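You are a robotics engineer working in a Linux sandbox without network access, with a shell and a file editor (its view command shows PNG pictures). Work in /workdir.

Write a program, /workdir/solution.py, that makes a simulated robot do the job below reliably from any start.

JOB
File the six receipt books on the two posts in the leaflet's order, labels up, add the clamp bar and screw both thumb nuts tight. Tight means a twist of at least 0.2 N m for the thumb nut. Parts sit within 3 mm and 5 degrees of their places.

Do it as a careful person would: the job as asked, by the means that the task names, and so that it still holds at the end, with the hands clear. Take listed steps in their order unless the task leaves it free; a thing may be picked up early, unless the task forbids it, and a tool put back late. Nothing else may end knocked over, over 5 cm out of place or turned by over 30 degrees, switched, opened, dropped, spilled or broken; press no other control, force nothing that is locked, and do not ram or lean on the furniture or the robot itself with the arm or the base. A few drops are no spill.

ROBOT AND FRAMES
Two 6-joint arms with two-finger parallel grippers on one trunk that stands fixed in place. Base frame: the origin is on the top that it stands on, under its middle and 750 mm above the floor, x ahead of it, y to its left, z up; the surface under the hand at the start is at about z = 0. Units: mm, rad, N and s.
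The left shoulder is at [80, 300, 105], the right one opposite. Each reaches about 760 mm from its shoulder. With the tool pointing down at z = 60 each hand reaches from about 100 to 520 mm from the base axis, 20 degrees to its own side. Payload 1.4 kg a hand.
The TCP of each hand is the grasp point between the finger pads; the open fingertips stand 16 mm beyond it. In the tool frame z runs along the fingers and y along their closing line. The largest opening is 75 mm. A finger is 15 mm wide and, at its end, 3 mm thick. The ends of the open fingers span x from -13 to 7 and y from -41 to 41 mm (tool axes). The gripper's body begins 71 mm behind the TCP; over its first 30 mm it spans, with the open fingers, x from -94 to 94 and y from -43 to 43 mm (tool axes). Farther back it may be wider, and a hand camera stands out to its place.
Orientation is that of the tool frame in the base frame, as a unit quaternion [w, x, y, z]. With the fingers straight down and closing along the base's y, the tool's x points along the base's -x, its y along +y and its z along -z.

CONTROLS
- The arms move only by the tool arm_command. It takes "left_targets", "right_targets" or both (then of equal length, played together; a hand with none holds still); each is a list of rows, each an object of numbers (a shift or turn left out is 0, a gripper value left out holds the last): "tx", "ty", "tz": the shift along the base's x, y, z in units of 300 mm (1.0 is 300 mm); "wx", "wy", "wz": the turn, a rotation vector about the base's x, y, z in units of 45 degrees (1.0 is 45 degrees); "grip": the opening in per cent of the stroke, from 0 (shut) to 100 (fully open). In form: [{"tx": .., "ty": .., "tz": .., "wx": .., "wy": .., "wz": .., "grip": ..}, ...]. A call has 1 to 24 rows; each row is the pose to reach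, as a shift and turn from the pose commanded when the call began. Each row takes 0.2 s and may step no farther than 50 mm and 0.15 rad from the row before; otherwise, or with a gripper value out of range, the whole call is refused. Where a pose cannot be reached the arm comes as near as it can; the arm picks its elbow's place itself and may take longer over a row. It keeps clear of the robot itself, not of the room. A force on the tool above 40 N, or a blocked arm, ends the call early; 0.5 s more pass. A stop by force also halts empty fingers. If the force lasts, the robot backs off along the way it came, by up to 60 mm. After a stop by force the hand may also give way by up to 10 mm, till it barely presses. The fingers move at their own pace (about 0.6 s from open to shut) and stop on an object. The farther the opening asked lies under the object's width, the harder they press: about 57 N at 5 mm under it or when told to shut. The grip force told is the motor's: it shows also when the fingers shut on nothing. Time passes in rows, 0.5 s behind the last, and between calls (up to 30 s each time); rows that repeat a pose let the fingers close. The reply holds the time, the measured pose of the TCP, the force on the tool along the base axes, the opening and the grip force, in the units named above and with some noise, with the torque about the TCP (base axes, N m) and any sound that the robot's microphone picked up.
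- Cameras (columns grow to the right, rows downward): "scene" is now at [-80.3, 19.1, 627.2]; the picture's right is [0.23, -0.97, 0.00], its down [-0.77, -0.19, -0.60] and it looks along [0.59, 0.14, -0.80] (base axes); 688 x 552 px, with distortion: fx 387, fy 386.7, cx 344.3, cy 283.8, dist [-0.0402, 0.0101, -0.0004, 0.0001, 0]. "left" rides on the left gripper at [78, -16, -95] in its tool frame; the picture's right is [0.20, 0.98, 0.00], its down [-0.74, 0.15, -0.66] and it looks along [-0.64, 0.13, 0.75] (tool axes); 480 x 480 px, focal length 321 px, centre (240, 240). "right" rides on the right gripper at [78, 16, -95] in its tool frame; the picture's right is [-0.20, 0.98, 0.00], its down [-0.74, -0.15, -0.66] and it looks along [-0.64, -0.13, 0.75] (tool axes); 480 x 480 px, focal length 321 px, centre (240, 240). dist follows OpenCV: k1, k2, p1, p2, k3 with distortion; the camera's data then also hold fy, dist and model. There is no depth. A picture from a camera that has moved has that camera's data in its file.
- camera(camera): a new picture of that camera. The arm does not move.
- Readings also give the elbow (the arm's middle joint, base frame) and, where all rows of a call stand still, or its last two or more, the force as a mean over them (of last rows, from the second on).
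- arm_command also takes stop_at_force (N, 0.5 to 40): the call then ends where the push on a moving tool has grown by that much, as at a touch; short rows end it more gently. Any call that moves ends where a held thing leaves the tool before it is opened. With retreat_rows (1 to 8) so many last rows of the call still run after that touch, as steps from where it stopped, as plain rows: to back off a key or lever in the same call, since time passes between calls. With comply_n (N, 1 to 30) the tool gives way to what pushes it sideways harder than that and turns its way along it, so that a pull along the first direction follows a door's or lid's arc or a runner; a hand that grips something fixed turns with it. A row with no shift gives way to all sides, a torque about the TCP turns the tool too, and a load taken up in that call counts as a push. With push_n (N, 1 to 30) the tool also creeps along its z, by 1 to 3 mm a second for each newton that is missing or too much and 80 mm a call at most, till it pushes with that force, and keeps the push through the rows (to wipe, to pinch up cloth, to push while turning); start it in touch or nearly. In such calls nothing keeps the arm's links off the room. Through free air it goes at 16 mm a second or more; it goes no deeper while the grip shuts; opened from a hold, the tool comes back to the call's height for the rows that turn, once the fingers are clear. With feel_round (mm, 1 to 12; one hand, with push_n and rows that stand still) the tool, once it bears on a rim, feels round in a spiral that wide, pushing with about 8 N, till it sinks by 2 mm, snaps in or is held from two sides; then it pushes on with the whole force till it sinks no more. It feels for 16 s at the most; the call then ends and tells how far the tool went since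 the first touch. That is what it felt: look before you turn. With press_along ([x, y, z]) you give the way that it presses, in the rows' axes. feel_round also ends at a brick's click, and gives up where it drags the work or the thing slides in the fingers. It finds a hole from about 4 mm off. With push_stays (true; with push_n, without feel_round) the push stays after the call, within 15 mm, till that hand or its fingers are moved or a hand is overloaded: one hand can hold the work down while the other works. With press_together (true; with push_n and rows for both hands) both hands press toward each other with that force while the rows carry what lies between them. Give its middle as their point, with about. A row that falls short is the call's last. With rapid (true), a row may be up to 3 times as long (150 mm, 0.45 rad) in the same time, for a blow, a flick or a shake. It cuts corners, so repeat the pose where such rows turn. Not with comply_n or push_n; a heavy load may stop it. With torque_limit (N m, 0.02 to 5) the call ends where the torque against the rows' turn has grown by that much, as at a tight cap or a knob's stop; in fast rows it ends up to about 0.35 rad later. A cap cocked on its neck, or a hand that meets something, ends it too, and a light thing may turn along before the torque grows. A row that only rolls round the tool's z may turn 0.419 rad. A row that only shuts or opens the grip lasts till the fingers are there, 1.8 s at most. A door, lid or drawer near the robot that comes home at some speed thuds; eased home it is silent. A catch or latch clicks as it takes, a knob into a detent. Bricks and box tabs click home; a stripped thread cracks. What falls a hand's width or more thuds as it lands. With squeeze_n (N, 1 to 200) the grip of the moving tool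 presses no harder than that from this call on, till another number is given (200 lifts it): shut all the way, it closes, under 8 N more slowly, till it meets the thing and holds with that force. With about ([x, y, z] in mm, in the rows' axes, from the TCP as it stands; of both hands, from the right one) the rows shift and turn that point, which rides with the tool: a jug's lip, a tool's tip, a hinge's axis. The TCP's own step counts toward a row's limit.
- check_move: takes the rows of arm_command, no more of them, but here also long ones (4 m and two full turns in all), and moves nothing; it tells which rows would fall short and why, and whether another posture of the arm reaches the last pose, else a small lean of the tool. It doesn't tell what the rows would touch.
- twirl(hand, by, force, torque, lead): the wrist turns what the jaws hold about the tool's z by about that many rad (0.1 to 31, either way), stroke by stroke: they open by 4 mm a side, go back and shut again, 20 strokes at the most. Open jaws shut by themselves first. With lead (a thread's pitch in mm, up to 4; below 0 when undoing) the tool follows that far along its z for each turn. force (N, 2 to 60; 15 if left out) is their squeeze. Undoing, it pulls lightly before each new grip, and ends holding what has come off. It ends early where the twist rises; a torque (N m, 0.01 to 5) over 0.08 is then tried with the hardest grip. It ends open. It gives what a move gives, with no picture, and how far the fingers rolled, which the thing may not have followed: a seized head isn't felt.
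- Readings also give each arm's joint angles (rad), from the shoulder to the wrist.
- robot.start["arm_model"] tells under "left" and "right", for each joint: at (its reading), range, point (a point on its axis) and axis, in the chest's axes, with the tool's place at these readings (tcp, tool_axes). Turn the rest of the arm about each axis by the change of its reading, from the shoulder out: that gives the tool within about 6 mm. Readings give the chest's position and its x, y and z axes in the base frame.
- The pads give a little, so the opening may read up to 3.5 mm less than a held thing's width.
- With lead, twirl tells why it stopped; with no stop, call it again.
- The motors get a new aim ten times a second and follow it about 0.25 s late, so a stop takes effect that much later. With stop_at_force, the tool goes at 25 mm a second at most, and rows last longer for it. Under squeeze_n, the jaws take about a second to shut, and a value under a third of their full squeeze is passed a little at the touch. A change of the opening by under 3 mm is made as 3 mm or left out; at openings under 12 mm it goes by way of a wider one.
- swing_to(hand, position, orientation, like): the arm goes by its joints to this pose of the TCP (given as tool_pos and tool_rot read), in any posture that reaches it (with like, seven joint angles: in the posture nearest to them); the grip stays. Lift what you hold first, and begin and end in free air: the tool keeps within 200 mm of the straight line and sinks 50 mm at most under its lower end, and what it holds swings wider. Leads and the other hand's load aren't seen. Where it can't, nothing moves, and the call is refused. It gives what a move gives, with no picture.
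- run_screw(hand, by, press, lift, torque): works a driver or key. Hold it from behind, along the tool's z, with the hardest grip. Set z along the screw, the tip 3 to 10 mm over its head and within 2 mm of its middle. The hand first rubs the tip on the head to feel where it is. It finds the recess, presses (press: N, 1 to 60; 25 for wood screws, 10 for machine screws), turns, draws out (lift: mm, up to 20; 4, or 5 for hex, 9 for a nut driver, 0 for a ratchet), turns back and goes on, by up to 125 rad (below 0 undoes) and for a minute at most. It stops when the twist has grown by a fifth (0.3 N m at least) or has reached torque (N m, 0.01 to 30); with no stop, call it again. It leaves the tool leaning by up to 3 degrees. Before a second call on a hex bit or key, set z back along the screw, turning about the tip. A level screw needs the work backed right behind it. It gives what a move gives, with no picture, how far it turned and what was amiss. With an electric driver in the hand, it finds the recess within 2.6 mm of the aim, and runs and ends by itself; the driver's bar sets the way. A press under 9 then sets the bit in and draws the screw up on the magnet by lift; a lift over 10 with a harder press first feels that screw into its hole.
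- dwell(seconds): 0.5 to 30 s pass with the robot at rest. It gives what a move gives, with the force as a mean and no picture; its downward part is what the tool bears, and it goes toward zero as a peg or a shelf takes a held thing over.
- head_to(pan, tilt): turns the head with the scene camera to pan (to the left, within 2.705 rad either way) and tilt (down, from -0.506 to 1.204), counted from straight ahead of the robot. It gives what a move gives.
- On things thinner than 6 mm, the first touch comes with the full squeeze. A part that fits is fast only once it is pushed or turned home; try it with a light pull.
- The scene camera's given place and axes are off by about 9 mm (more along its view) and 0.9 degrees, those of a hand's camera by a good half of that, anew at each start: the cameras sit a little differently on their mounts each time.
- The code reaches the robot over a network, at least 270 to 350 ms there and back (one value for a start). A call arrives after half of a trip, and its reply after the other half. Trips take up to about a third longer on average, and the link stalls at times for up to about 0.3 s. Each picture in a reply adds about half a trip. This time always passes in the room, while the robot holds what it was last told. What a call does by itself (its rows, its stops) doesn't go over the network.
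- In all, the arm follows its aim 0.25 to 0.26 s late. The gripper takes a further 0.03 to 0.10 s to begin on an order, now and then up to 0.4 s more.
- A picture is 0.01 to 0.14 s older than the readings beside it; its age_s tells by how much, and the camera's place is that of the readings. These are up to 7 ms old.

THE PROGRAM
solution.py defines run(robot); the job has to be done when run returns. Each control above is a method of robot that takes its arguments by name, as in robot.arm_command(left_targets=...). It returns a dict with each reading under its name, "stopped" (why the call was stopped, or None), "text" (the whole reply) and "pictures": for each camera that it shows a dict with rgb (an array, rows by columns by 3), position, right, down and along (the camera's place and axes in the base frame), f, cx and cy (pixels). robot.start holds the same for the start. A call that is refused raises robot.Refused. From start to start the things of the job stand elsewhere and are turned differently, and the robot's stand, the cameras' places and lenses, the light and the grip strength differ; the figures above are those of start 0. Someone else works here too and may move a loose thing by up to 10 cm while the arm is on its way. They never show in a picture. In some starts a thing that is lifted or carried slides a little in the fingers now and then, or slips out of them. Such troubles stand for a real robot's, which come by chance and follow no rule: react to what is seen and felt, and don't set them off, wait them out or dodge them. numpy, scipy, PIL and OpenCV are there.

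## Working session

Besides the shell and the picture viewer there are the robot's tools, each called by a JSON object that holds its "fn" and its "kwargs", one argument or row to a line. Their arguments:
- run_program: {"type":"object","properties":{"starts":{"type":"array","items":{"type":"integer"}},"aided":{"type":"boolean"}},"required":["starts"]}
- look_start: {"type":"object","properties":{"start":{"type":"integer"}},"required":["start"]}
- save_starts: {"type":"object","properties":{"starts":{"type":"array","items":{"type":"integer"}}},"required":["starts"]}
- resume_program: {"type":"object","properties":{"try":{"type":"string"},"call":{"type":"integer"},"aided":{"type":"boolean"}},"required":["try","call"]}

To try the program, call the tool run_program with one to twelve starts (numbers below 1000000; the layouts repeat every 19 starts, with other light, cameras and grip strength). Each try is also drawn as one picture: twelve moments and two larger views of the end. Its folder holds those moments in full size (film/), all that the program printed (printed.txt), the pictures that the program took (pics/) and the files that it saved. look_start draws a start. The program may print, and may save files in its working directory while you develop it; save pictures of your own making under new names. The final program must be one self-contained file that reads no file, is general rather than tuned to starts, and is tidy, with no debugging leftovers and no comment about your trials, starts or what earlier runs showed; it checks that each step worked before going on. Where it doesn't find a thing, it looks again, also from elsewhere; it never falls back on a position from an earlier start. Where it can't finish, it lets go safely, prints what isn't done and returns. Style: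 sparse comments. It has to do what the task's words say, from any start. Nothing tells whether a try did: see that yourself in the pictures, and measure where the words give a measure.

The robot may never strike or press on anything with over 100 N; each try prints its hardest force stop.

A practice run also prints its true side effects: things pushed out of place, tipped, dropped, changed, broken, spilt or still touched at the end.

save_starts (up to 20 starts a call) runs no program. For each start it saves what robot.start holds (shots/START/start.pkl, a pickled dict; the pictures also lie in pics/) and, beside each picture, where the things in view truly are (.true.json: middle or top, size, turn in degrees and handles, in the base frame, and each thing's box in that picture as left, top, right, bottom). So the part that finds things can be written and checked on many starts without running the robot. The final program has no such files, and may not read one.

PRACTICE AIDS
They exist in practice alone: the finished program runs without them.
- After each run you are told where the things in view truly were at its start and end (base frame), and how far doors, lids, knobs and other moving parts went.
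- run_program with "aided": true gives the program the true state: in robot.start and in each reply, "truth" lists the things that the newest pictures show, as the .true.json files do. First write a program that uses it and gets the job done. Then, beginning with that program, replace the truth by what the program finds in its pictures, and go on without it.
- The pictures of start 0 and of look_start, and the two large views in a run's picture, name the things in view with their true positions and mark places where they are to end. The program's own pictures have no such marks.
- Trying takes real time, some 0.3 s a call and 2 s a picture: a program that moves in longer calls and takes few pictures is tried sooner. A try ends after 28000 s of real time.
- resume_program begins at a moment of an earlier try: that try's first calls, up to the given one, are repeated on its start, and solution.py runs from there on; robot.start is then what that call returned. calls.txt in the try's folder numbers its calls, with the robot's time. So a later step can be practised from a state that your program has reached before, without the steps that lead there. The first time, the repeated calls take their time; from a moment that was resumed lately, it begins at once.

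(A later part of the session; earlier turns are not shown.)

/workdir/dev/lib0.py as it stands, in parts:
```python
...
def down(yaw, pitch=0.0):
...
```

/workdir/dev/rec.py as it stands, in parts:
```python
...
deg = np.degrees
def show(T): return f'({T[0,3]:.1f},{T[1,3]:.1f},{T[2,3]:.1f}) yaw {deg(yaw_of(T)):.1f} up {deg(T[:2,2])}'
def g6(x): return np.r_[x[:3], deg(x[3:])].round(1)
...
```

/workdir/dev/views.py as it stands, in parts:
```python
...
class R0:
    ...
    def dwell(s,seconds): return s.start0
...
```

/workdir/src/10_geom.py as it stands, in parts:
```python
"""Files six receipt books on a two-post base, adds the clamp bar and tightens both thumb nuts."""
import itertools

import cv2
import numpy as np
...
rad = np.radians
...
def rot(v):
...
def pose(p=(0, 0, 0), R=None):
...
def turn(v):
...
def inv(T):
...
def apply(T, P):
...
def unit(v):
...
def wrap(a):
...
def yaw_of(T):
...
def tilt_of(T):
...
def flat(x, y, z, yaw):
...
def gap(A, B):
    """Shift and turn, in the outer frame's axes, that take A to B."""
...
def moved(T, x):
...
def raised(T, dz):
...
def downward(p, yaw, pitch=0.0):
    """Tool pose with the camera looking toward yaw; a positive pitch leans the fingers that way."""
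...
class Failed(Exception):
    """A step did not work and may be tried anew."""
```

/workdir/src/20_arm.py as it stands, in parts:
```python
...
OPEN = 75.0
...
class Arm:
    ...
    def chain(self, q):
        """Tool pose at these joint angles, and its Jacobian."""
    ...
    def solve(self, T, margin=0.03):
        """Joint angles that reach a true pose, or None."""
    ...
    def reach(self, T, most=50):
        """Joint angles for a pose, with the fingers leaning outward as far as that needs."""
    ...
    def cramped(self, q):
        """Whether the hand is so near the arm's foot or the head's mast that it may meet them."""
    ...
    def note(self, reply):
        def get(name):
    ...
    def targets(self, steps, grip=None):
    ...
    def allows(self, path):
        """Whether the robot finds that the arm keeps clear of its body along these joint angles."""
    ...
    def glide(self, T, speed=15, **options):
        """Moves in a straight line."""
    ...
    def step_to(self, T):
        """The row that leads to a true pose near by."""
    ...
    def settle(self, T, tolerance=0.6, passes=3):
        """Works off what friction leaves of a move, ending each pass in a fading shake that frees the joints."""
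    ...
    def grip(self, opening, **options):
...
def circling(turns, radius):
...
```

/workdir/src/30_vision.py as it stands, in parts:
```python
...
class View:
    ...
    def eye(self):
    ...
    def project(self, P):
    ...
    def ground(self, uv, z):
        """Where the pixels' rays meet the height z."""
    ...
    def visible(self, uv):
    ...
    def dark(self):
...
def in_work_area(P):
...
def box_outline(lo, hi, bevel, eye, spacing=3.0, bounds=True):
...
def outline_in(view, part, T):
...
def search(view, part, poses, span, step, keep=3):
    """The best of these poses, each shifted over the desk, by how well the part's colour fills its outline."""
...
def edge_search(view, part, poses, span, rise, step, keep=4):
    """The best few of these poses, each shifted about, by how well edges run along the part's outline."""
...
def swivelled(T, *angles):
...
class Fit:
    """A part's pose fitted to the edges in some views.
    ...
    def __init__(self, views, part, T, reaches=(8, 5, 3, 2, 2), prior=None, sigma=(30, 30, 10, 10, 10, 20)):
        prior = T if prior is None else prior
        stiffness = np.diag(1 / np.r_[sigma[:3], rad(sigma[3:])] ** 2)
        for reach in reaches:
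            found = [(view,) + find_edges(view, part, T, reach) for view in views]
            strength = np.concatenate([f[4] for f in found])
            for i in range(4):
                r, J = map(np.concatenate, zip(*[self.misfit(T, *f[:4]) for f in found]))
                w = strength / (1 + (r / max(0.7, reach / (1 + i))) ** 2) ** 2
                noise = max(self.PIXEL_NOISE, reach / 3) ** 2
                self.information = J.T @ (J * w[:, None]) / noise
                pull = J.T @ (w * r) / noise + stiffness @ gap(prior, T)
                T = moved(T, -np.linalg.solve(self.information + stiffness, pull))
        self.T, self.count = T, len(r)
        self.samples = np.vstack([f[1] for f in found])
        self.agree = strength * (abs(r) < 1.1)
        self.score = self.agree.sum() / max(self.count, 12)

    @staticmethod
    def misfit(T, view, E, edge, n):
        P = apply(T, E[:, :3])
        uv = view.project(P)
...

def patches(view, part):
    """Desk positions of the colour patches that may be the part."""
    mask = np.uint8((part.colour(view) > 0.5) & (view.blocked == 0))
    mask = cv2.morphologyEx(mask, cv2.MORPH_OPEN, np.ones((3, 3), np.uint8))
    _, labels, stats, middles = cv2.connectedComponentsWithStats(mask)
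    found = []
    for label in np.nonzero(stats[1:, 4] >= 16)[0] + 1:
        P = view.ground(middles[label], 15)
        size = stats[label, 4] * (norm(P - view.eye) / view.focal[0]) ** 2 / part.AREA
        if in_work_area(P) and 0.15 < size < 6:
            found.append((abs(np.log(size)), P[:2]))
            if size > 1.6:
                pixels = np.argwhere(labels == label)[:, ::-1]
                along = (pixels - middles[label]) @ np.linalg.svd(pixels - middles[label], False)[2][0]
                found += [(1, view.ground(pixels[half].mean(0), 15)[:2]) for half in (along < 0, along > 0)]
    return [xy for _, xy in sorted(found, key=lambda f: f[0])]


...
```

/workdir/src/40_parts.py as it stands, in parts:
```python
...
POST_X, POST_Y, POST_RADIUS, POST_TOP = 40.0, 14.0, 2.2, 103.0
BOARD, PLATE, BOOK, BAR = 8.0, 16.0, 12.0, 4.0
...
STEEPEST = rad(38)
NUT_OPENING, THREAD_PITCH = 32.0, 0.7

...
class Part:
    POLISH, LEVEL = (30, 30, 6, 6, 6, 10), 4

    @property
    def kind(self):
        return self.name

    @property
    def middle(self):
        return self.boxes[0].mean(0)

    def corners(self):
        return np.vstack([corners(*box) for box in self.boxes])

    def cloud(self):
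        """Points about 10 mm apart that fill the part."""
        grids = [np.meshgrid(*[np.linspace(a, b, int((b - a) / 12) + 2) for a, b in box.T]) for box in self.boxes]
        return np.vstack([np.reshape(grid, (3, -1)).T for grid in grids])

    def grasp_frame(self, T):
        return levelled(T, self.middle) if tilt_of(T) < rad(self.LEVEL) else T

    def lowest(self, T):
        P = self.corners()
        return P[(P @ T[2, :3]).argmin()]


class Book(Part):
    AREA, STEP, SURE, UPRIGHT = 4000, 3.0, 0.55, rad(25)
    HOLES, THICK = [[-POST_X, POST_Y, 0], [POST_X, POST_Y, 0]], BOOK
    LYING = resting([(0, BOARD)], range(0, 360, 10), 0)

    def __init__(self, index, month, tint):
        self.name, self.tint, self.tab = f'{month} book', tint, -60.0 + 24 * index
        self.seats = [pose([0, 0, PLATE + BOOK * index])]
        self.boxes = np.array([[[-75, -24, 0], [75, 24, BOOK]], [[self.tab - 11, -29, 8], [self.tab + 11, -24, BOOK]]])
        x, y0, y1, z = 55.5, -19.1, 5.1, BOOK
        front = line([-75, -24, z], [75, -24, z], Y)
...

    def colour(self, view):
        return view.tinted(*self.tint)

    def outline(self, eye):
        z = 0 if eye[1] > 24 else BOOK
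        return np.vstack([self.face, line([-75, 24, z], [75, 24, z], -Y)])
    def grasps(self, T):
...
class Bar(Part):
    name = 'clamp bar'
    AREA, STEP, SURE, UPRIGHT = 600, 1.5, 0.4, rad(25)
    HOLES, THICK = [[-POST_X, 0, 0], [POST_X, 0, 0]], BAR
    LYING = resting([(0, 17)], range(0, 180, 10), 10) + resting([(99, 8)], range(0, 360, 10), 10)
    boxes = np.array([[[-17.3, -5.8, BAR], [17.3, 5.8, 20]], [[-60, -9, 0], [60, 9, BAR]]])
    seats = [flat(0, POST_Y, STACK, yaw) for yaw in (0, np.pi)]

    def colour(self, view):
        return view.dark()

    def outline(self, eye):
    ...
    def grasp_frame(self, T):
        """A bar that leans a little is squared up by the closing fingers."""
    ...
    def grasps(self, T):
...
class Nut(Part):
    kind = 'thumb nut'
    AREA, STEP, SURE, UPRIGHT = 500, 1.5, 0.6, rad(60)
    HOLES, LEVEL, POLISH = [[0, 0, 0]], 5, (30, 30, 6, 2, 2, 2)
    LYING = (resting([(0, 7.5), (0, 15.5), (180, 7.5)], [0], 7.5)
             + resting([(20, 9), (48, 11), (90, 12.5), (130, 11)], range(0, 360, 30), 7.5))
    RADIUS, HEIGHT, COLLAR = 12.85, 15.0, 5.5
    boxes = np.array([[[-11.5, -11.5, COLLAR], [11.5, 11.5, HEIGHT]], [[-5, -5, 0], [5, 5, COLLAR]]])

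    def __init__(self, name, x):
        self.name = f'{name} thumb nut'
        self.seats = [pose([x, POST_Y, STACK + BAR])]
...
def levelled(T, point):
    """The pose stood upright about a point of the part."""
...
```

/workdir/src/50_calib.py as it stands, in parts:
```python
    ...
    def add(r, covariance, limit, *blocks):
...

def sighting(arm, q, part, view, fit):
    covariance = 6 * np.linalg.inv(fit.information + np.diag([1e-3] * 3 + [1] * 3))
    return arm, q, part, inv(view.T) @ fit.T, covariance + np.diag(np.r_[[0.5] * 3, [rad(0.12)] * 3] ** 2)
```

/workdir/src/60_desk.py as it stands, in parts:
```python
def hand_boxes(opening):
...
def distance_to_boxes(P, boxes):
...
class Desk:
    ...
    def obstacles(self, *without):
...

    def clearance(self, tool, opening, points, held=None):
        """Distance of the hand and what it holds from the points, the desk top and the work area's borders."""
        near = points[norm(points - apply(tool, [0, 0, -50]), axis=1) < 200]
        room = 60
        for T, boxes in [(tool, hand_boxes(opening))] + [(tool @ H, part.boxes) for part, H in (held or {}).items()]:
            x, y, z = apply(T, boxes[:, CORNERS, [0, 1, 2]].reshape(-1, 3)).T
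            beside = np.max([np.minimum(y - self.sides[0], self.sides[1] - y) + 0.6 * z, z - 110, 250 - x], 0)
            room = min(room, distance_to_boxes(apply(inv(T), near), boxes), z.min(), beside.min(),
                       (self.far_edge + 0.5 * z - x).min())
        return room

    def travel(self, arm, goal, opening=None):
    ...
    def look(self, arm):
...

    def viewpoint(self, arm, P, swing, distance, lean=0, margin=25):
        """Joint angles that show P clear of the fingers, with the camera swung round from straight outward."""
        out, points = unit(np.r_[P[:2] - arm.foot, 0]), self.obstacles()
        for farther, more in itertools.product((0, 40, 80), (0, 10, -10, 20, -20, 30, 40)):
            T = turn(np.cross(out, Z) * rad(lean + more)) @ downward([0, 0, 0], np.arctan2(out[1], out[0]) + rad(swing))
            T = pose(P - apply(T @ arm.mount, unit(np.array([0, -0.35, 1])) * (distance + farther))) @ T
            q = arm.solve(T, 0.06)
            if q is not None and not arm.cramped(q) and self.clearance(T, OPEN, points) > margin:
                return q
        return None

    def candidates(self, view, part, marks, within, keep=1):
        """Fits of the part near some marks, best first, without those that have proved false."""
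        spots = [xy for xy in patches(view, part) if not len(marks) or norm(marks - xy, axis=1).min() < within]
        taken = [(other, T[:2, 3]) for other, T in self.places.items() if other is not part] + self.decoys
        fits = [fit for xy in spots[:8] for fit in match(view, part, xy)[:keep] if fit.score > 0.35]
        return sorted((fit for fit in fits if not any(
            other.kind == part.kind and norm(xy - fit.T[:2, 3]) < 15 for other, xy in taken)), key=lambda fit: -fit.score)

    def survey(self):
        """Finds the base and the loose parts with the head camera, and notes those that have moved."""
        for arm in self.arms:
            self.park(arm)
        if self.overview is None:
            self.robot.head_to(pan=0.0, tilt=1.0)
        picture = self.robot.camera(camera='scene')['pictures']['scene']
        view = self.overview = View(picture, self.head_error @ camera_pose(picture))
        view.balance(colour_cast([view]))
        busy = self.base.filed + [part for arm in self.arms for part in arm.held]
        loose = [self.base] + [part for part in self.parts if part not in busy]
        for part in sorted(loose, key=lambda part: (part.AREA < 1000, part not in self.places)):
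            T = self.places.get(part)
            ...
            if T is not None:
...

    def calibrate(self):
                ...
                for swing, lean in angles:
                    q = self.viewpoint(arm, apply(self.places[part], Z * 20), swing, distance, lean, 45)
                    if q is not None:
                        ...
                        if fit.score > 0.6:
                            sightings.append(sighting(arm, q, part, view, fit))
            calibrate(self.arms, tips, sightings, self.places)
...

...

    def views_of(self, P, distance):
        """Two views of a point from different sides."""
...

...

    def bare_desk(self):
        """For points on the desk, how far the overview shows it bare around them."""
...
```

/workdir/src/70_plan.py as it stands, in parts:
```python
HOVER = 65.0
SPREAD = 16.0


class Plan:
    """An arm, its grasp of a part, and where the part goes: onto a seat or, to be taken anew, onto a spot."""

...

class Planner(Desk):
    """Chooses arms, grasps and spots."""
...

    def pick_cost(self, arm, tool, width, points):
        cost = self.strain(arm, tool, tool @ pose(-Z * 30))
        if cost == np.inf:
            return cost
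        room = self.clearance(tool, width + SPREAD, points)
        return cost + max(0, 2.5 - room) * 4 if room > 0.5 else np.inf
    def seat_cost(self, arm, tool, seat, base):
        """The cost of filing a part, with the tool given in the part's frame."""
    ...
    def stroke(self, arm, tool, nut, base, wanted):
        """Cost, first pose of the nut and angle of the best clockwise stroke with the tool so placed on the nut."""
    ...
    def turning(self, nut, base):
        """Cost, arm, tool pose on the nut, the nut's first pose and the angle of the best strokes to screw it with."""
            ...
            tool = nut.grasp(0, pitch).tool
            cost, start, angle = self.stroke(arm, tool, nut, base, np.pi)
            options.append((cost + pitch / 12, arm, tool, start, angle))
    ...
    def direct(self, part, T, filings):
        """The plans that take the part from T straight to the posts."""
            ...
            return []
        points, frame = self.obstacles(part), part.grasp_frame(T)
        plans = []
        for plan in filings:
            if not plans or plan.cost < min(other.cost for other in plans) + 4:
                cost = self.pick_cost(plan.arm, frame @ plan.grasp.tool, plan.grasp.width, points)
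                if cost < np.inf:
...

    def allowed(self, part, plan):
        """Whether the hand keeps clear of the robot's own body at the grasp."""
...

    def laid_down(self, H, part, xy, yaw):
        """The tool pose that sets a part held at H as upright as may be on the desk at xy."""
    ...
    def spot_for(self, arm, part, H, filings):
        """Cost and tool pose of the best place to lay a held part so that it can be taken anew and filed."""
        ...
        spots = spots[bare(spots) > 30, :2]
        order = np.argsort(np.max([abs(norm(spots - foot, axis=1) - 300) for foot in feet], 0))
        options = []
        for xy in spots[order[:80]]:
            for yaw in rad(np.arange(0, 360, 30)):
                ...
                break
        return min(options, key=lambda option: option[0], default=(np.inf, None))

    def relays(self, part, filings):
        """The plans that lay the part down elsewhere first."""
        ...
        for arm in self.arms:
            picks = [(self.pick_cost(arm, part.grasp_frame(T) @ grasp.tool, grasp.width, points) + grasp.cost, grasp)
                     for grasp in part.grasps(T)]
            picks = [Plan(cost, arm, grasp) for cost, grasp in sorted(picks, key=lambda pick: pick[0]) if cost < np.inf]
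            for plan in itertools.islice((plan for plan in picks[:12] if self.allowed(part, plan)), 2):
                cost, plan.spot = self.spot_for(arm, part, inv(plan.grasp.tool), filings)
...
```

```bash
cd /workdir && python3 - <<'E'
def sub(path, old, new, count=1):
    s=open(path).read(); assert old in s, (path, old[:60]); open(path,'w').write(s.replace(old,new,count))
def between(path, a, b, new):
    s=open(path).read(); i=s.index(a); j=s.index(b,i) if b else len(s); open(path,'w').write(s[:i]+new+s[j:])

# ---- vision
between('src/30_vision.py','def patches(view, part):',None,'''def fit_together(views, part, T):
    """Score and pose of a part by several views, whose cameras may each be a little off."""
    fits = [Fit([view], part, T, (5, 3, 2, 2), sigma=(5, 5, 4, 8, 8, 8)) for view in views]
    weights = [np.linalg.inv(fit.covariance(2.0, 0.7)) for fit in fits]
    T = moved(T, np.linalg.solve(sum(weights), sum(W @ gap(T, fit.T) for W, fit in zip(weights, fits))))
    return np.mean([Fit([view], part, T, (5, 3, 2), sigma=(3, 3, 3, 1, 1, 1)).score for view in views]), T


def patches(view, part, floor):
    """Where the colour patches that may be the part lie, if it rests at about that height."""
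    mask = np.uint8((part.colour(view) > 0.5) & (view.blocked == 0))
    mask = cv2.morphologyEx(mask, cv2.MORPH_OPEN, np.ones((3, 3), np.uint8))
    _, labels, stats, middles = cv2.connectedComponentsWithStats(mask)
    found = []
    for label in np.nonzero(stats[1:, 4] >= 16)[0] + 1:
        P = view.ground(middles[label], floor + 15)
        size = stats[label, 4] * (norm(P - view.eye) / view.focal[0]) ** 2 / part.AREA
        if in_work_area(P) and 0.15 < size < 6:
            found.append((abs(np.log(size)), P))
            if size > 1.6:
                pixels = np.argwhere(labels == label)[:, ::-1]
                along = (pixels - middles[label]) @ np.linalg.svd(pixels - middles[label], False)[2][0]
                found += [(1, view.ground(pixels[half].mean(0), floor + 15)) for half in (along < 0, along > 0)]
    return [P - Z * 15 for _, P in sorted(found, key=lambda f: f[0])]


def match(view, part, P):
    """Fits of the ways the part may lie near P, best first."""
    found = search(view, part, [pose(P) @ T for T in part.LYING], 8 * part.STEP, part.STEP, 4)
    scale = view.focal[0] / norm(P - view.eye)
    reaches = (8, 5, 3, 2, 2) if scale * part.STEP > 2.5 else (4, 3, 2, 2)
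    fits = [Fit([view], part, T, reaches, sigma=(30, 30, 4, 3, 3, 20)) for filled, T in found if filled > 0.2]
    return sorted(fits, key=lambda fit: -fit.score)
''')
sub('src/30_vision.py','''        self.T, self.count = T, len(r)
        self.samples = np.vstack([f[1] for f in found])
        self.agree = strength * (abs(r) < 1.1)
        self.score = self.agree.sum() / max(self.count, 12)
''','''        self.T, self.count = T, len(r)
        self.score = strength @ (abs(r) < 1.1) / max(self.count, 12)

    def covariance(self, shift, degrees):
        """The pose's spread, with that of the camera's own place added."""
        own = 6 * np.linalg.inv(self.information + np.diag([1e-3] * 3 + [1] * 3))
        return own + np.diag(np.repeat([shift, rad(degrees)], 3) ** 2)
''')
between('src/50_calib.py','\n\ndef sighting(',None,'')
sub('src/60_desk.py','sightings.append(sighting(arm, q, part, view, fit))','sightings.append((arm, q, part, inv(view.T) @ fit.T, fit.covariance(0.5, 0.12)))')

# ---- parts
sub('src/40_parts.py',"NUT_OPENING, THREAD_PITCH = 32.0, 0.7","NUT_OPENING, THREAD_PITCH = 32.0, 0.8")
sub('src/40_parts.py',"    POLISH, LEVEL = (30, 30, 6, 6, 6, 10), 4\n","    POLISH, LEVEL, LOOK = (30, 30, 6, 6, 6, 10), 4, (240, 0)\n")
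sub('src/40_parts.py',"HOLES, THICK = [[-POST_X, POST_Y, 0], [POST_X, POST_Y, 0]], BOOK","HOLES = [[-POST_X, POST_Y, 0], [POST_X, POST_Y, 0]]")
sub('src/40_parts.py',"HOLES, THICK = [[-POST_X, 0, 0], [POST_X, 0, 0]], BAR","HOLES, LOOK = [[-POST_X, 0, 0], [POST_X, 0, 0]], (180, 0)")
sub('src/40_parts.py',"HOLES, LEVEL, POLISH = [[0, 0, 0]], 5, (30, 30, 6, 2, 2, 2)","HOLES, LEVEL, POLISH, LOOK = [[0, 0, 0]], 5, (30, 30, 6, 2, 2, 2), (160, 20)")
sub('src/40_parts.py','''    def colour(self, view):
        return view.dark()

    def outline(self, eye):
        E = np.vstack([box_outline(*self.frame[0]''','''    @property
    def top(self):
        """The height of what a part would come to lie on."""
        return PLATE + BOOK * sum(isinstance(part, Book) for part in self.filed)

    def colour(self, view):
        return view.dark()

    def outline(self, eye):
        E = np.vstack([box_outline(*self.frame[0]''')

# ---- desk
sub('src/60_desk.py','def clearance(self, tool, opening, points, held=None):','def clearance(self, tool, opening, points, held=None, floor=0):')
sub('src/60_desk.py','boxes), z.min(), beside.min(),','boxes), z.min() - floor, beside.min(),')
sub('src/60_desk.py','def viewpoint(self, arm, P, swing, distance, lean=0, margin=25):','def viewpoint(self, arm, P, swing, distance, pitch=0, lean=0, margin=25):')
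sub('src/60_desk.py','''            T = turn(np.cross(out, Z) * rad(lean + more)) @ downward([0, 0, 0], np.arctan2(out[1], out[0]) + rad(swing))
''','''            T = downward([0, 0, 0], np.arctan2(out[1], out[0]) + rad(swing), rad(pitch))
            T = turn(np.cross(out, Z) * rad(lean + more)) @ T
''')
sub('src/60_desk.py','swing, distance, lean, 45)','swing, distance, 0, lean, 45)')
between('src/60_desk.py','    def candidates(','    def survey(','''    def over_base(self, P, margin):
        return self.base in self.places and (abs(apply(inv(self.places[self.base]), P)[:2]) - [95, 45]).max() < margin

    def candidates(self, view, part, marks, within, keep=1):
        """Fits of the part near some marks, best first, without those that have proved false."""
        spots = patches(view, part, 0)
        if part in self.last_seen:
            spots = [P for P in patches(view, part, self.base.top - BOARD) if self.over_base(P, 10)][:3] + spots
        spots = [P for P in spots if not len(marks) or norm(marks - P[:2], axis=1).min() < within]
        taken = [(other, T[:2, 3]) for other, T in self.places.items() if other is not part] + self.decoys
        taken += [(other, apply(self.places[self.base], other.seats[0][:3, 3])[:2]) for other in self.base.filed]
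        fits = [fit for P in spots[:8] for fit in match(view, part, P)[:keep] if fit.score > 0.35]
        return sorted((fit for fit in fits if not any(
            other.kind == part.kind and norm(xy - fit.T[:2, 3]) < 15 for other, xy in taken)), key=lambda fit: -fit.score)

''')
between('src/60_desk.py','    def views_of(','    def bare_desk(','''    def views_of(self, P, distance, pitch):
        """Two views of a point from different sides."""
        for arm in sorted(self.arms, key=lambda arm: norm(P[:2] - arm.foot)):
            views = []
            for swings in ((45, 70, 20), (-45, -70, -20, 0)):
                goals = (self.viewpoint(arm, P, swing, distance, pitch) for swing in swings)
                q = next((q for q in goals if q is not None), None)
                if q is not None:
                    self.travel(arm, q, None if arm.held else OPEN)
                    views.append(self.look(arm))
            if views:
                return views
        return []

    def examine(self, part, P):
        """Looks closely at how a part near P lies; tells whether it is there."""
        views = self.views_of(P, *part.LOOK)
        guesses = [fit.T for view in views for fit in self.candidates(view, part, P[None, :2], 130, 3)[:4]]
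        guesses += [levelled(T, part.middle) for T in guesses[:1] if tilt_of(T) < rad(35)]
        if part in self.last_seen and self.over_base(P, 0):
            guesses += [T for view in views[:1]
                        for T in edge_search(view, part, [self.places[self.base] @ part.seats[0]], 6, 9, 1.5, 2)]
        found = [fit_together(views, part, T) for T in guesses]
        log('   examine', part.name, P, *[f'\\n        {s:.2f} {show(T)}' for s, T in sorted(found, key=lambda f: -f[0])[:4]])
        score, T = max(found, key=lambda f: f[0], default=(0, None))
        if score > part.SURE:
            self.places[part] = T
            self.examined.add(part)
        return part in self.examined

    def locate(self, part):
        """Makes sure that it is known how a part lies."""
        if part in self.examined:
            return
        self.decoys = []
        last = self.last_seen.get(part, np.array([400, 0, 0]))
        if part in self.last_seen and self.over_base(last, 30):
            self.places.pop(part, None)
            if self.examine(part, apply(self.places[self.base], part.seats[0][:3, 3])):
                return
        for _ in range(3):
            if part not in self.places:
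                self.survey()
            if part not in self.places:
                break
            if self.examine(part, apply(self.places[part], part.middle)):
                return
            self.decoys.append((part, self.places.pop(part)[:2, 3]))
        self.decoys = []
        grid = np.array(list(itertools.product((180, 330, 480), range(-450, 451, 150), [12])), float)
        for P in [np.r_[last[:2], 12]] + sorted(grid, key=lambda P: norm((P - last)[:2])):
            if self.sides[0] < P[1] < self.sides[1] and self.examine(part, P):
                return
        raise Failed('it is nowhere to be seen')

''')

# ---- plan
sub('src/70_plan.py','''    def pick_cost(self, arm, tool, width, points):
        cost''','''    def pick_cost(self, arm, part, T, grasp, points):
        frame = part.grasp_frame(T)
        tool = frame @ grasp.tool
        cost''')
sub('src/70_plan.py','room = self.clearance(tool, width + SPREAD, points)','room = self.clearance(tool, grasp.width + SPREAD, points, floor=apply(frame, part.lowest(frame))[2] - 1)')
sub('src/70_plan.py','''        points, frame = self.obstacles(part), part.grasp_frame(T)
        plans = []
''','''        points, plans = self.obstacles(part), []
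''')
sub('src/70_plan.py','self.pick_cost(plan.arm, frame @ plan.grasp.tool, plan.grasp.width, points)','self.pick_cost(plan.arm, part, T, plan.grasp, points)')
sub('src/70_plan.py','''            picks = [(self.pick_cost(arm, part.grasp_frame(T) @ grasp.tool, grasp.width, points) + grasp.cost, grasp)
                     for grasp in part.grasps(T)]
''','''            picks = [(self.pick_cost(arm, part, T, grasp, points) + grasp.cost, grasp) for grasp in part.grasps(T)]
''')
between('src/70_plan.py','    def allowed(','    def laid_down(','''    def allowed(self, arm, tool):
        """Whether the hand keeps clear of the robot's own body on its way down to a pose."""
        tool = pose(8 * unit(np.r_[arm.foot - tool[:2, 3], 0])) @ tool
        path = [arm.reach(tool @ pose(-Z * back)) for back in (HOVER, 30, 0)]
        return all(q is not None for q in path) and (not arm.cramped(path[-1]) or arm.allows(path))

    def first_allowed(self, part, plans, count):
        frame = part.grasp_frame(self.places[part])
        return list(itertools.islice((plan for plan in plans[:12] if self.allowed(plan.arm, frame @ plan.grasp.tool)),
                                     count))

''')
sub('src/70_plan.py','''        order = np.argsort(np.max([abs(norm(spots - foot, axis=1) - 300) for foot in feet], 0))
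''','''        order = np.argsort(np.max([abs(norm(spots - foot, axis=1) - 300) for foot in feet], 0)
                           + np.maximum(0, 210 - norm(spots, axis=1)))
''')
sub('src/70_plan.py','''        return min(options, key=lambda option: option[0], default=(np.inf, None))
''','''        options.sort(key=lambda option: option[0])
        return next((option for option in options[:8] if self.allowed(arm, option[1])), (np.inf, None))
''')
between('src/70_plan.py','            for plan in itertools.islice((plan for plan in picks',None,'''            for plan in self.first_allowed(part, picks, 2):
                cost = self.spot_for(arm, part, inv(plan.grasp.tool), filings)[0]
                plans.append(Plan(plan.cost + cost, arm, plan.grasp))
        return sorted((plan for plan in plans if plan.cost < np.inf), key=lambda plan: plan.cost)

    def plan(self, part):
        """The best plan, and whether it files the part at once."""
        filings = self.filings(part, self.places[self.base])
        if not filings:
            raise Failed('the posts are out of reach')
        for plan in self.first_allowed(part, self.direct(part, self.places[part], filings), 1):
            return plan, True
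        self.survey()
        for plan in self.relays(part, filings):
            return plan, False
        self.examined.discard(part)
        raise Failed('no hand can take it')
''')
between('src/70_plan.py','class Plan:','class Planner','''Plan = namedtuple('Plan', 'cost arm grasp')


''')
sub('src/70_plan.py','SPREAD = 16.0\n\n\nPlan','SPREAD = 16.0\nPlan')
sub('src/70_plan.py','self.stroke(arm, tool, nut, base, np.pi)','self.stroke(arm, tool, nut, base, rad(165))')
sub('src/10_geom.py','import itertools\n','import itertools\nfrom collections import namedtuple\n')
E
cat > src/80_job.py <<'E'


SQUEEZE, HARDEST = 40.0, 200.0
SNUG, TIGHT = 0.25, 0.32
ATTEMPTS = 7


class Hands(Planner):
    """Takes parts, and lays them down."""

    def refit(self, arm, part, span):
        """Looks at a part that lies about where it is thought to, and notes its pose."""
        view, T = self.look(arm), self.places[part]
        starts = edge_search(view, part, swivelled(T, -3, 0, 3), span, span, 1.0 if span < 8 else 2.0, 3)
        fit = max((Fit([view], part, start, (5, 3, 2, 2), T, part.POLISH) for start in starts),
                  key=lambda fit: fit.score, default=None)
        log('   refit', part.name, *(fit and (round(fit.score, 2), fit.count, g6(gap(T, fit.T))) or ()))
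        if not fit or fit.score < part.SURE:
            self.examined.discard(part)
            raise Failed('it is not where it was')
        self.places[part] = fit.T

    def pick(self, part, plan):
        """Takes and lifts a part; returns the view of it in the fingers."""
        arm, grasp = plan.arm, plan.grasp
        seen = self.places[part]
        spin = inv(seen) @ part.grasp_frame(seen) if isinstance(part, Nut) else None

        def frame():
            return part.grasp_frame(self.places[part]) if spin is None else pose(
                apply(self.places[part], part.middle), (seen @ spin)[:3, :3]) @ pose(-part.middle)

        def tool(back):
            return frame() @ grasp.tool @ pose(-Z * back)

        self.travel(arm, arm.reach(tool(HOVER)), OPEN)
        self.refit(arm, part, 12)
        arm.glide(tool(30), 20)
        self.refit(arm, part, 3)
        self.examined.discard(part)
        arm.glide(tool(24), grip=min(OPEN, grasp.width + SPREAD))
        arm.glide(tool(3), 10)
        arm.settle(tool(0), 0.8, 2)
        log('   at grasp', g6(gap(arm.pose, tool(0))))
        arm.grip(0, squeeze_n=SQUEEZE)
        log('   opening', arm.opening, arm.squeeze)
        if not grasp.width - 5 < arm.opening < grasp.width + 3:
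            raise Failed('the fingers missed it')
        arm.held = {part: inv(grasp.tool)}
        P = self.last_seen[part] = self.places.pop(part)[:3, 3]
        arm.glide(raised(arm.pose, max(35, (POST_TOP + 20 - P[2]) * self.over_base(P, 0))), 10)
        return self.check_hold(arm, part)

    def check_hold(self, arm, part):
        """Looks how the part sits in the fingers; returns the view."""
        view, T = self.look(arm), arm.pose @ arm.held[part]
        fit = Fit([view], part, T, (8, 5, 3, 2, 2), sigma=(8, 8, 8, 6, 6, 6))
        if fit.score < 0.8:
            turned = [moved(T, np.r_[0, 0, 0, arm.pose[:3, 1] * rad(angle)]) for angle in range(-15, 16, 5)]
            fit = max([fit] + [Fit([view], part, start, (5, 3, 2, 2), sigma=(8, 8, 8, 6, 6, 6))
                               for start in edge_search(view, part, turned, 8, 8, 1.0)], key=lambda fit: fit.score)
        H = inv(arm.pose) @ fit.T
        log('   hold', round(fit.score, 2), fit.count, g6(gap(arm.held[part], H)), arm.opening, arm.squeeze)
        if fit.score < part.SURE or arm.squeeze < 5:
            raise Failed('it slipped')
        arm.held[part], view.solids[part] = H, fit.T
        return view

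    def let_go(self, arm, part):
        self.last_seen[part] = (arm.pose @ arm.held.pop(part))[:3, 3]
        arm.grip(arm.opening + 14)

    def lay_down(self, arm, part):
        H = arm.held[part]
        tool = self.spot_for(arm, part, H, self.filings(part, self.places[self.base]))[1]
        if tool is None:
            raise Failed('there is no room to lay it down')
        self.travel(arm, arm.reach(raised(tool, 35)))
        arm.glide(raised(tool, 6), 10)
        arm.glide(raised(tool, -4), 3)
        log('   laid', show(tool @ H), g6(gap(tool, arm.pose)), arm.force)
        T = levelled(arm.pose @ H, part.middle)
        self.places[part] = raised(T, -T[2, 3])
        if tilt_of(arm.pose @ H) < rad(10):
            self.examined.add(part)
        self.let_go(arm, part)
        arm.glide(arm.pose @ pose(-Z * 40), 15)

    def withdraw(self, arm):
        """Lets go of what is not held fast and rises clear of the posts."""
        arm.note(self.robot.dwell(seconds=0.5))
        if arm.squeeze < 5 or arm.opening < 2:
            for part in list(arm.held):
                self.let_go(arm, part)
        try:
            if not arm.held and arm.squeeze > 5:
                arm.grip(arm.opening + 14)
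            if arm.pose[2, 3] < 140:
                arm.glide(raised(arm.pose, 145 - arm.pose[2, 3]))
        except Failed:
            arm.rows([np.r_[0, 0, 10 * k, 0, 0, 0] for k in range(1, 5)])

    def recover(self):
        """Frees the hands after a mishap and looks the desk over anew."""
        for arm in self.arms:
            self.withdraw(arm)
        self.survey()
        for arm in self.arms:
            for part in list(arm.held):
                self.lay_down(arm, part)


class Job(Hands):

    def on_posts(self, part, T, base):
        """Whether a part at T has gone down its posts."""
        for seat in part.seats:
            off = inv(base @ seat) @ T
            holes = apply(off, part.HOLES) - part.HOLES
            if norm(holes[:, :2], axis=1).max() < 5.5 and abs(holes[:, 2]).max() < 10 and tilt_of(off) < rad(9):
                return True
        return False

    def sight_shift(self, arm, view, part, seat):
        """How far beside its seat to hold the part so that the posts' tips show."""
        H, base = arm.held[part], self.places[self.base]
        tool = base @ raised(seat, POST_TOP + 8 - seat[2, 3]) @ inv(H)
        options = []
        for radius, angle in itertools.product((20, 30, 40, 55, 70), range(0, 360, 30)):
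            shift = base[:3, :3] @ rot(Z * rad(angle)) @ X * radius
            if arm.solve(pose(shift) @ tool) is not None:
                counts = []
                for slack in (0.8, 1.1):
                    T = arm.pose @ inv(pose(shift * slack) @ tool) @ base
                    E = outline_in(view, self.base, T)
                    E = E[view.visible(view.project(apply(T, E[:, :3]))) & (E[:, 2] > POST_TOP - 12)]
                    counts += [(norm(E[:, :2] - P[:2], axis=1) < 5).sum() for P in apply(seat, part.HOLES)]
                options.append((min(counts) + 0.3 * np.mean(counts) - radius / 10, shift))
        if not options:
            raise Failed('the posts are out of reach')
        return max(options, key=lambda option: option[0])[1]

    def fit_base(self, view):
        """The base's pose as this view shows it."""
        T, fits = self.places[self.base], []
        for angles, span, rise, step in (((0,), 7, 6, 1.0), ((-4, -2, 0, 2, 4), 18, 12, 1.5)):
            fits += [Fit([view], self.base, start, (4, 3, 2, 2), prior=T, sigma=(15, 15, 5, 1, 1, 3))
                     for start in edge_search(view, self.base, swivelled(T, *angles), span, rise, step)]
            fit = max(fits, key=lambda fit: fit.score, default=None)
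            log('   base', *(fit and (round(fit.score, 2), fit.count, g6(gap(T, fit.T)), np.sqrt(np.diag(np.linalg.inv(fit.information + 1e-6 * np.eye(6))))[:3]) or ()))
            if fit and fit.score > 0.66:
                break
        if not fit or fit.score < self.base.SURE:
            self.examined.discard(self.base)
            raise Failed('the base is not where it was')
        self.places[self.base] = flat(*fit.T[:2, 3], 0, yaw_of(fit.T))
        return fit.T

    def seat_for(self, arm, part):
        """The part's seat, turned as suits the way it is held."""
        base, tool = self.places[self.base], inv(arm.held[part])
        if isinstance(part, Nut):
            cost, start, _ = self.stroke(arm, tool, part, base, rad(45))
            seat = inv(base) @ start
        else:
            cost, seat = min(((self.seat_cost(arm, tool, S, base), S) for S in part.seats), key=lambda s: s[0])
        if cost == np.inf:
            raise Failed('it cannot be filed as it is held')
        return seat

    def thread(self, arm, part, view):
        """Sights the posts past the held part and works it onto them; returns the base's pose and the seat."""
        def tool(z):
            return base @ raised(seat, z - seat[2, 3]) @ inv(arm.held[part])

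        def entered():
            log('      at', g6(gap(raised(seat, -seat[2, 3]), inv(base) @ arm.pose @ arm.held[part])), arm.force)
            return apply(inv(base) @ arm.pose @ arm.held[part], part.HOLES)[:, 2].max() < POST_TOP - 3

        def wobble(z, radius):
            step = arm.step_to(tool(z))
            arm.rows([step * (k + 1) / 24 + circling(k / 5, min(radius, k / 2, (23 - k) / 2)) for k in range(24)])

        for _ in range(3):
            base, seat = self.places[self.base], self.seat_for(arm, part)
            beside = pose(self.sight_shift(arm, view, part, seat))
            log('   shift', beside[:3, 3])
            self.travel(arm, arm.reach(beside @ tool(POST_TOP + 22)))
            arm.settle(beside @ tool(POST_TOP + 10), passes=1)
            base = self.fit_base(self.check_hold(arm, part))
            arm.settle(tool(POST_TOP + 4), 0.5)
            entered()
            wobble(POST_TOP - 6, 2.0)
            if not entered():
                arm.glide(tool(POST_TOP + 2), 4)
                wobble(POST_TOP - 6, 4.0)
            if not entered():
                arm.rows([np.zeros(6)] * 2, push_n=8, feel_round=4, press_along=[0, 0, -1])
                log('   FELT', arm.reply['stopped'])
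            view = self.check_hold(arm, part)
            if entered():
                return base, seat
            arm.glide(raised(arm.pose, 20), 8)
            view = self.check_hold(arm, part)
        raise Failed('it does not go onto the posts')

    def put_on(self, arm, part, view):
        """Files a held part, and looks whether it sits."""
        base, seat = self.thread(arm, part, view)
        tool = base @ seat @ inv(arm.held[part])
        if isinstance(part, Nut):
            tool = raised(tool, NUT_TRAVEL - 1.5)
            arm.glide(tool, 2)
            log('   nut down', g6(gap(tool, arm.pose)), arm.force)
            arm.rows(self.arc(arm, raised(base @ seat, NUT_TRAVEL), inv(arm.held[part]), 0, rad(45), 0.07))
            log('   nut turned', show(inv(base) @ arm.pose @ arm.held[part]), arm.force)
        else:
            posts = apply(base, [[x, POST_Y, POST_TOP] for x in (-POST_X, POST_X)])
            tool = raised(tool, -2)
            while distance_to_boxes(apply(inv(tool), posts), hand_boxes(OPEN)[-1:]) < 3:
                tool = raised(tool, 1)
            arm.glide(tool, 7)
            log('   down', g6(gap(seat, inv(base) @ arm.pose @ arm.held[part])), arm.force)
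        self.let_go(arm, part)
        arm.glide(raised(arm.pose, max(22, POST_TOP + 12 - self.last_seen[part][2])))
        view = self.look(arm)
        view.solids = {self.base: base}
        fit = max((Fit([view], part, start, (5, 3, 2, 2), sigma=(3, 3, 4, 4, 4, 4))
                   for start in edge_search(view, part, [base @ seat], 3, 6, 1.0, 3)),
                  key=lambda fit: fit.score, default=None)
        log('   seated', *(fit and (round(fit.score, 2), g6(gap(seat, inv(base) @ fit.T))) or ()))
        if not fit or fit.score < part.SURE or not self.on_posts(part, fit.T, base):
            raise Failed('it does not sit')

    def bring(self, part):
        """Gets a part onto the posts, by way of a spot on the desk where no hand can do it at once."""
        for _ in range(5):
            self.locate(part)
            if self.on_posts(part, self.places[part], self.places[self.base]):
                self.last_seen[part] = self.places.pop(part)[:3, 3]
                return self.examined.discard(part)
            plan, at_once = self.plan(part)
            log(part.name, show(self.places[part]), plan.arm.side, round(plan.cost, 1), plan.grasp.tool[:3, 3], plan.grasp.tool[:3, 2], 'direct' if at_once else 'RELAY')
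            view = self.pick(part, plan)
            if at_once:
                return self.put_on(plan.arm, part, view)
            self.lay_down(plan.arm, part)
        raise Failed('it cannot be taken so that it fits')

    @staticmethod
    def arc(arm, start, tool, a, b, rate):
        """Rows that turn the tool clockwise about a nut's axis from angle a to b."""
        path = [arm.reach(start @ turn(-Z * x) @ tool) for x in np.linspace(a, b, int(abs(b - a) / rate) + 2)]
        if any(q is None for q in path):
            raise Failed('out of reach')
        return [gap(arm.chain(path[0])[0], arm.chain(q)[0]) for q in path[1:]]

    def sight_nut(self, arm, nut, start):
        """Where a nut sits on its post as the hand sees it, turned like start, and how high above its seat."""
        view = self.look(arm)
        view.solids = {nut: start}
        seat = self.fit_base(view) @ nut.seats[0]
        view.solids = {}
        fit = max((Fit([view], nut, raised(seat, z), (4, 3, 2, 2), sigma=(0.5, 0.5, 4, 2, 2, 2)) for z in (0, 3, 6)),
                  key=lambda fit: fit.score)
        log('   nut seen', round(fit.score, 2), g6(gap(seat, fit.T)))
        if fit.score < nut.SURE:
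            raise Failed('it is not on its post')
        return flat(*fit.T[:3, 3], yaw_of(start)), fit.T[2, 3] - seat[2, 3]

    def screw(self, nut):
        """Runs a nut down its post and tightens it."""
        cost, arm, tool, start, angle = self.turning(nut, self.places[self.base])
        log('screw', nut.name, cost, arm.side, tool[:3, 2], deg(angle))
        if cost == np.inf:
            raise Failed('it is out of reach')
        self.travel(arm, arm.reach(raised(start @ tool, 32)), NUT_OPENING + 12)
        start, height = self.sight_nut(arm, nut, start)
        arm.glide(raised(start @ tool, 14), grip=NUT_OPENING + 4)
        arm.glide(raised(start @ tool, 2), 6, grip=NUT_OPENING + 2)
        turned, stops, gentle = angle, 0, 2 * (nut in self.base.filed)
        reached, stopped = 0, True
        while stops < 2:
            if turned > 2 * np.pi * (height + 5) / THREAD_PITCH:
                raise Failed('it does not get tight')
            if stopped or norm(gap(arm.pose, start @ tool)[:3]) > 3:
                arm.grip(NUT_OPENING)
                if reached > 0.05:
                    arm.rows(self.arc(arm, start, tool, reached, 0, 0.14))
                arm.settle(start @ tool, 0.7, 2)
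                arm.grip(0, squeeze_n=HARDEST)
            if not 20 < arm.opening < 27:
                raise Failed('the fingers missed it')
            end = min(angle, 1.15) if gentle else angle
            rows = self.arc(arm, start, tool, 0, end, 0.05 if gentle else 0.135)
            sink = min(THREAD_PITCH * end / (2 * np.pi), max(height + 0.5, 0))
            stopped = arm.rows([row - np.r_[0, 0, sink, 0, 0, 0] * (k + 1) / len(rows) for k, row in enumerate(rows)],
                               torque_limit=TIGHT if gentle else SNUG)
            reached = -wrap(yaw_of(arm.pose @ inv(tool)) - yaw_of(start) + end / 2) + end / 2
            log('      stroke', gentle, round(deg(reached), 1), g6(gap(start @ turn(-Z * reached) @ tool, arm.pose))[:3], arm.force, arm.reply[f'{arm.side}_ft_torque'], arm.opening, arm.squeeze, stopped and stopped[:70])
            if stopped and 'torque' not in stopped:
                raise Failed(stopped)
            turned += reached
            start = raised(start, -sink * reached / end)
            stops = stops + 1 if stopped and gentle else 0
            gentle = 2 if stopped else max(gentle - 1, 0)
            if not stopped:
                back = self.arc(arm, start, tool, end, 0, 0.28)
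                rows = arm.targets([np.zeros(6)] + back + back[-1:] * 3, NUT_OPENING)
                rows[f'{arm.side}_targets'][-1]['grip'] = 0
                arm.note(self.robot.arm_command(**rows, rapid=True))
                reached = 0
        probe(self, arm, start, tool, reached)
        arm.grip(NUT_OPENING + 2)
        arm.glide(raised(arm.pose, 30))
        if self.sight_nut(arm, nut, start)[1] > 2.5:
            raise Failed('it is stuck above the bar')

    def fit(self, part):
        """Does the step for one part, trying anew after mishaps."""
        for attempt in range(ATTEMPTS):
            try:
                if attempt:
                    self.recover()
                self.locate(self.base)
                if part not in self.base.filed:
                    self.bring(part)
                if isinstance(part, Nut):
                    self.screw(part)
                return
            except Failed as failure:
                log('FAILED', part.name, failure)
                reason = failure
        raise Failed(f'{part.name}: {reason}')
E
python3 - <<'E'
def sub(path, old, new, count=1):
    s=open(path).read(); assert old in s, (path, old[:60]); open(path,'w').write(s.replace(old,new,count))
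sub('/workdir/src/40_parts.py',"NUT_OPENING, THREAD_PITCH = 32.0, 0.8","NUT_OPENING, NUT_TRAVEL, THREAD_PITCH = 32.0, 4.3, 0.8")
E
grep -n "follow(\|reach(" src/*.py | grep -n "travel\|go(" 
```

```text
8:src/60_desk.py:85:            self.go(arm, arm.reach(T), None if arm.held else OPEN)
10:src/80_job.py:36:        self.travel(arm, arm.reach(tool(HOVER)), OPEN)
11:src/80_job.py:78:        self.travel(arm, arm.reach(raised(tool, 35)))
12:src/80_job.py:188:            self.travel(arm, arm.reach(beside @ tool(POST_TOP + 22)))
14:src/80_job.py:277:        self.travel(arm, arm.reach(raised(start @ tool, 32)), NUT_OPENING + 12)
```

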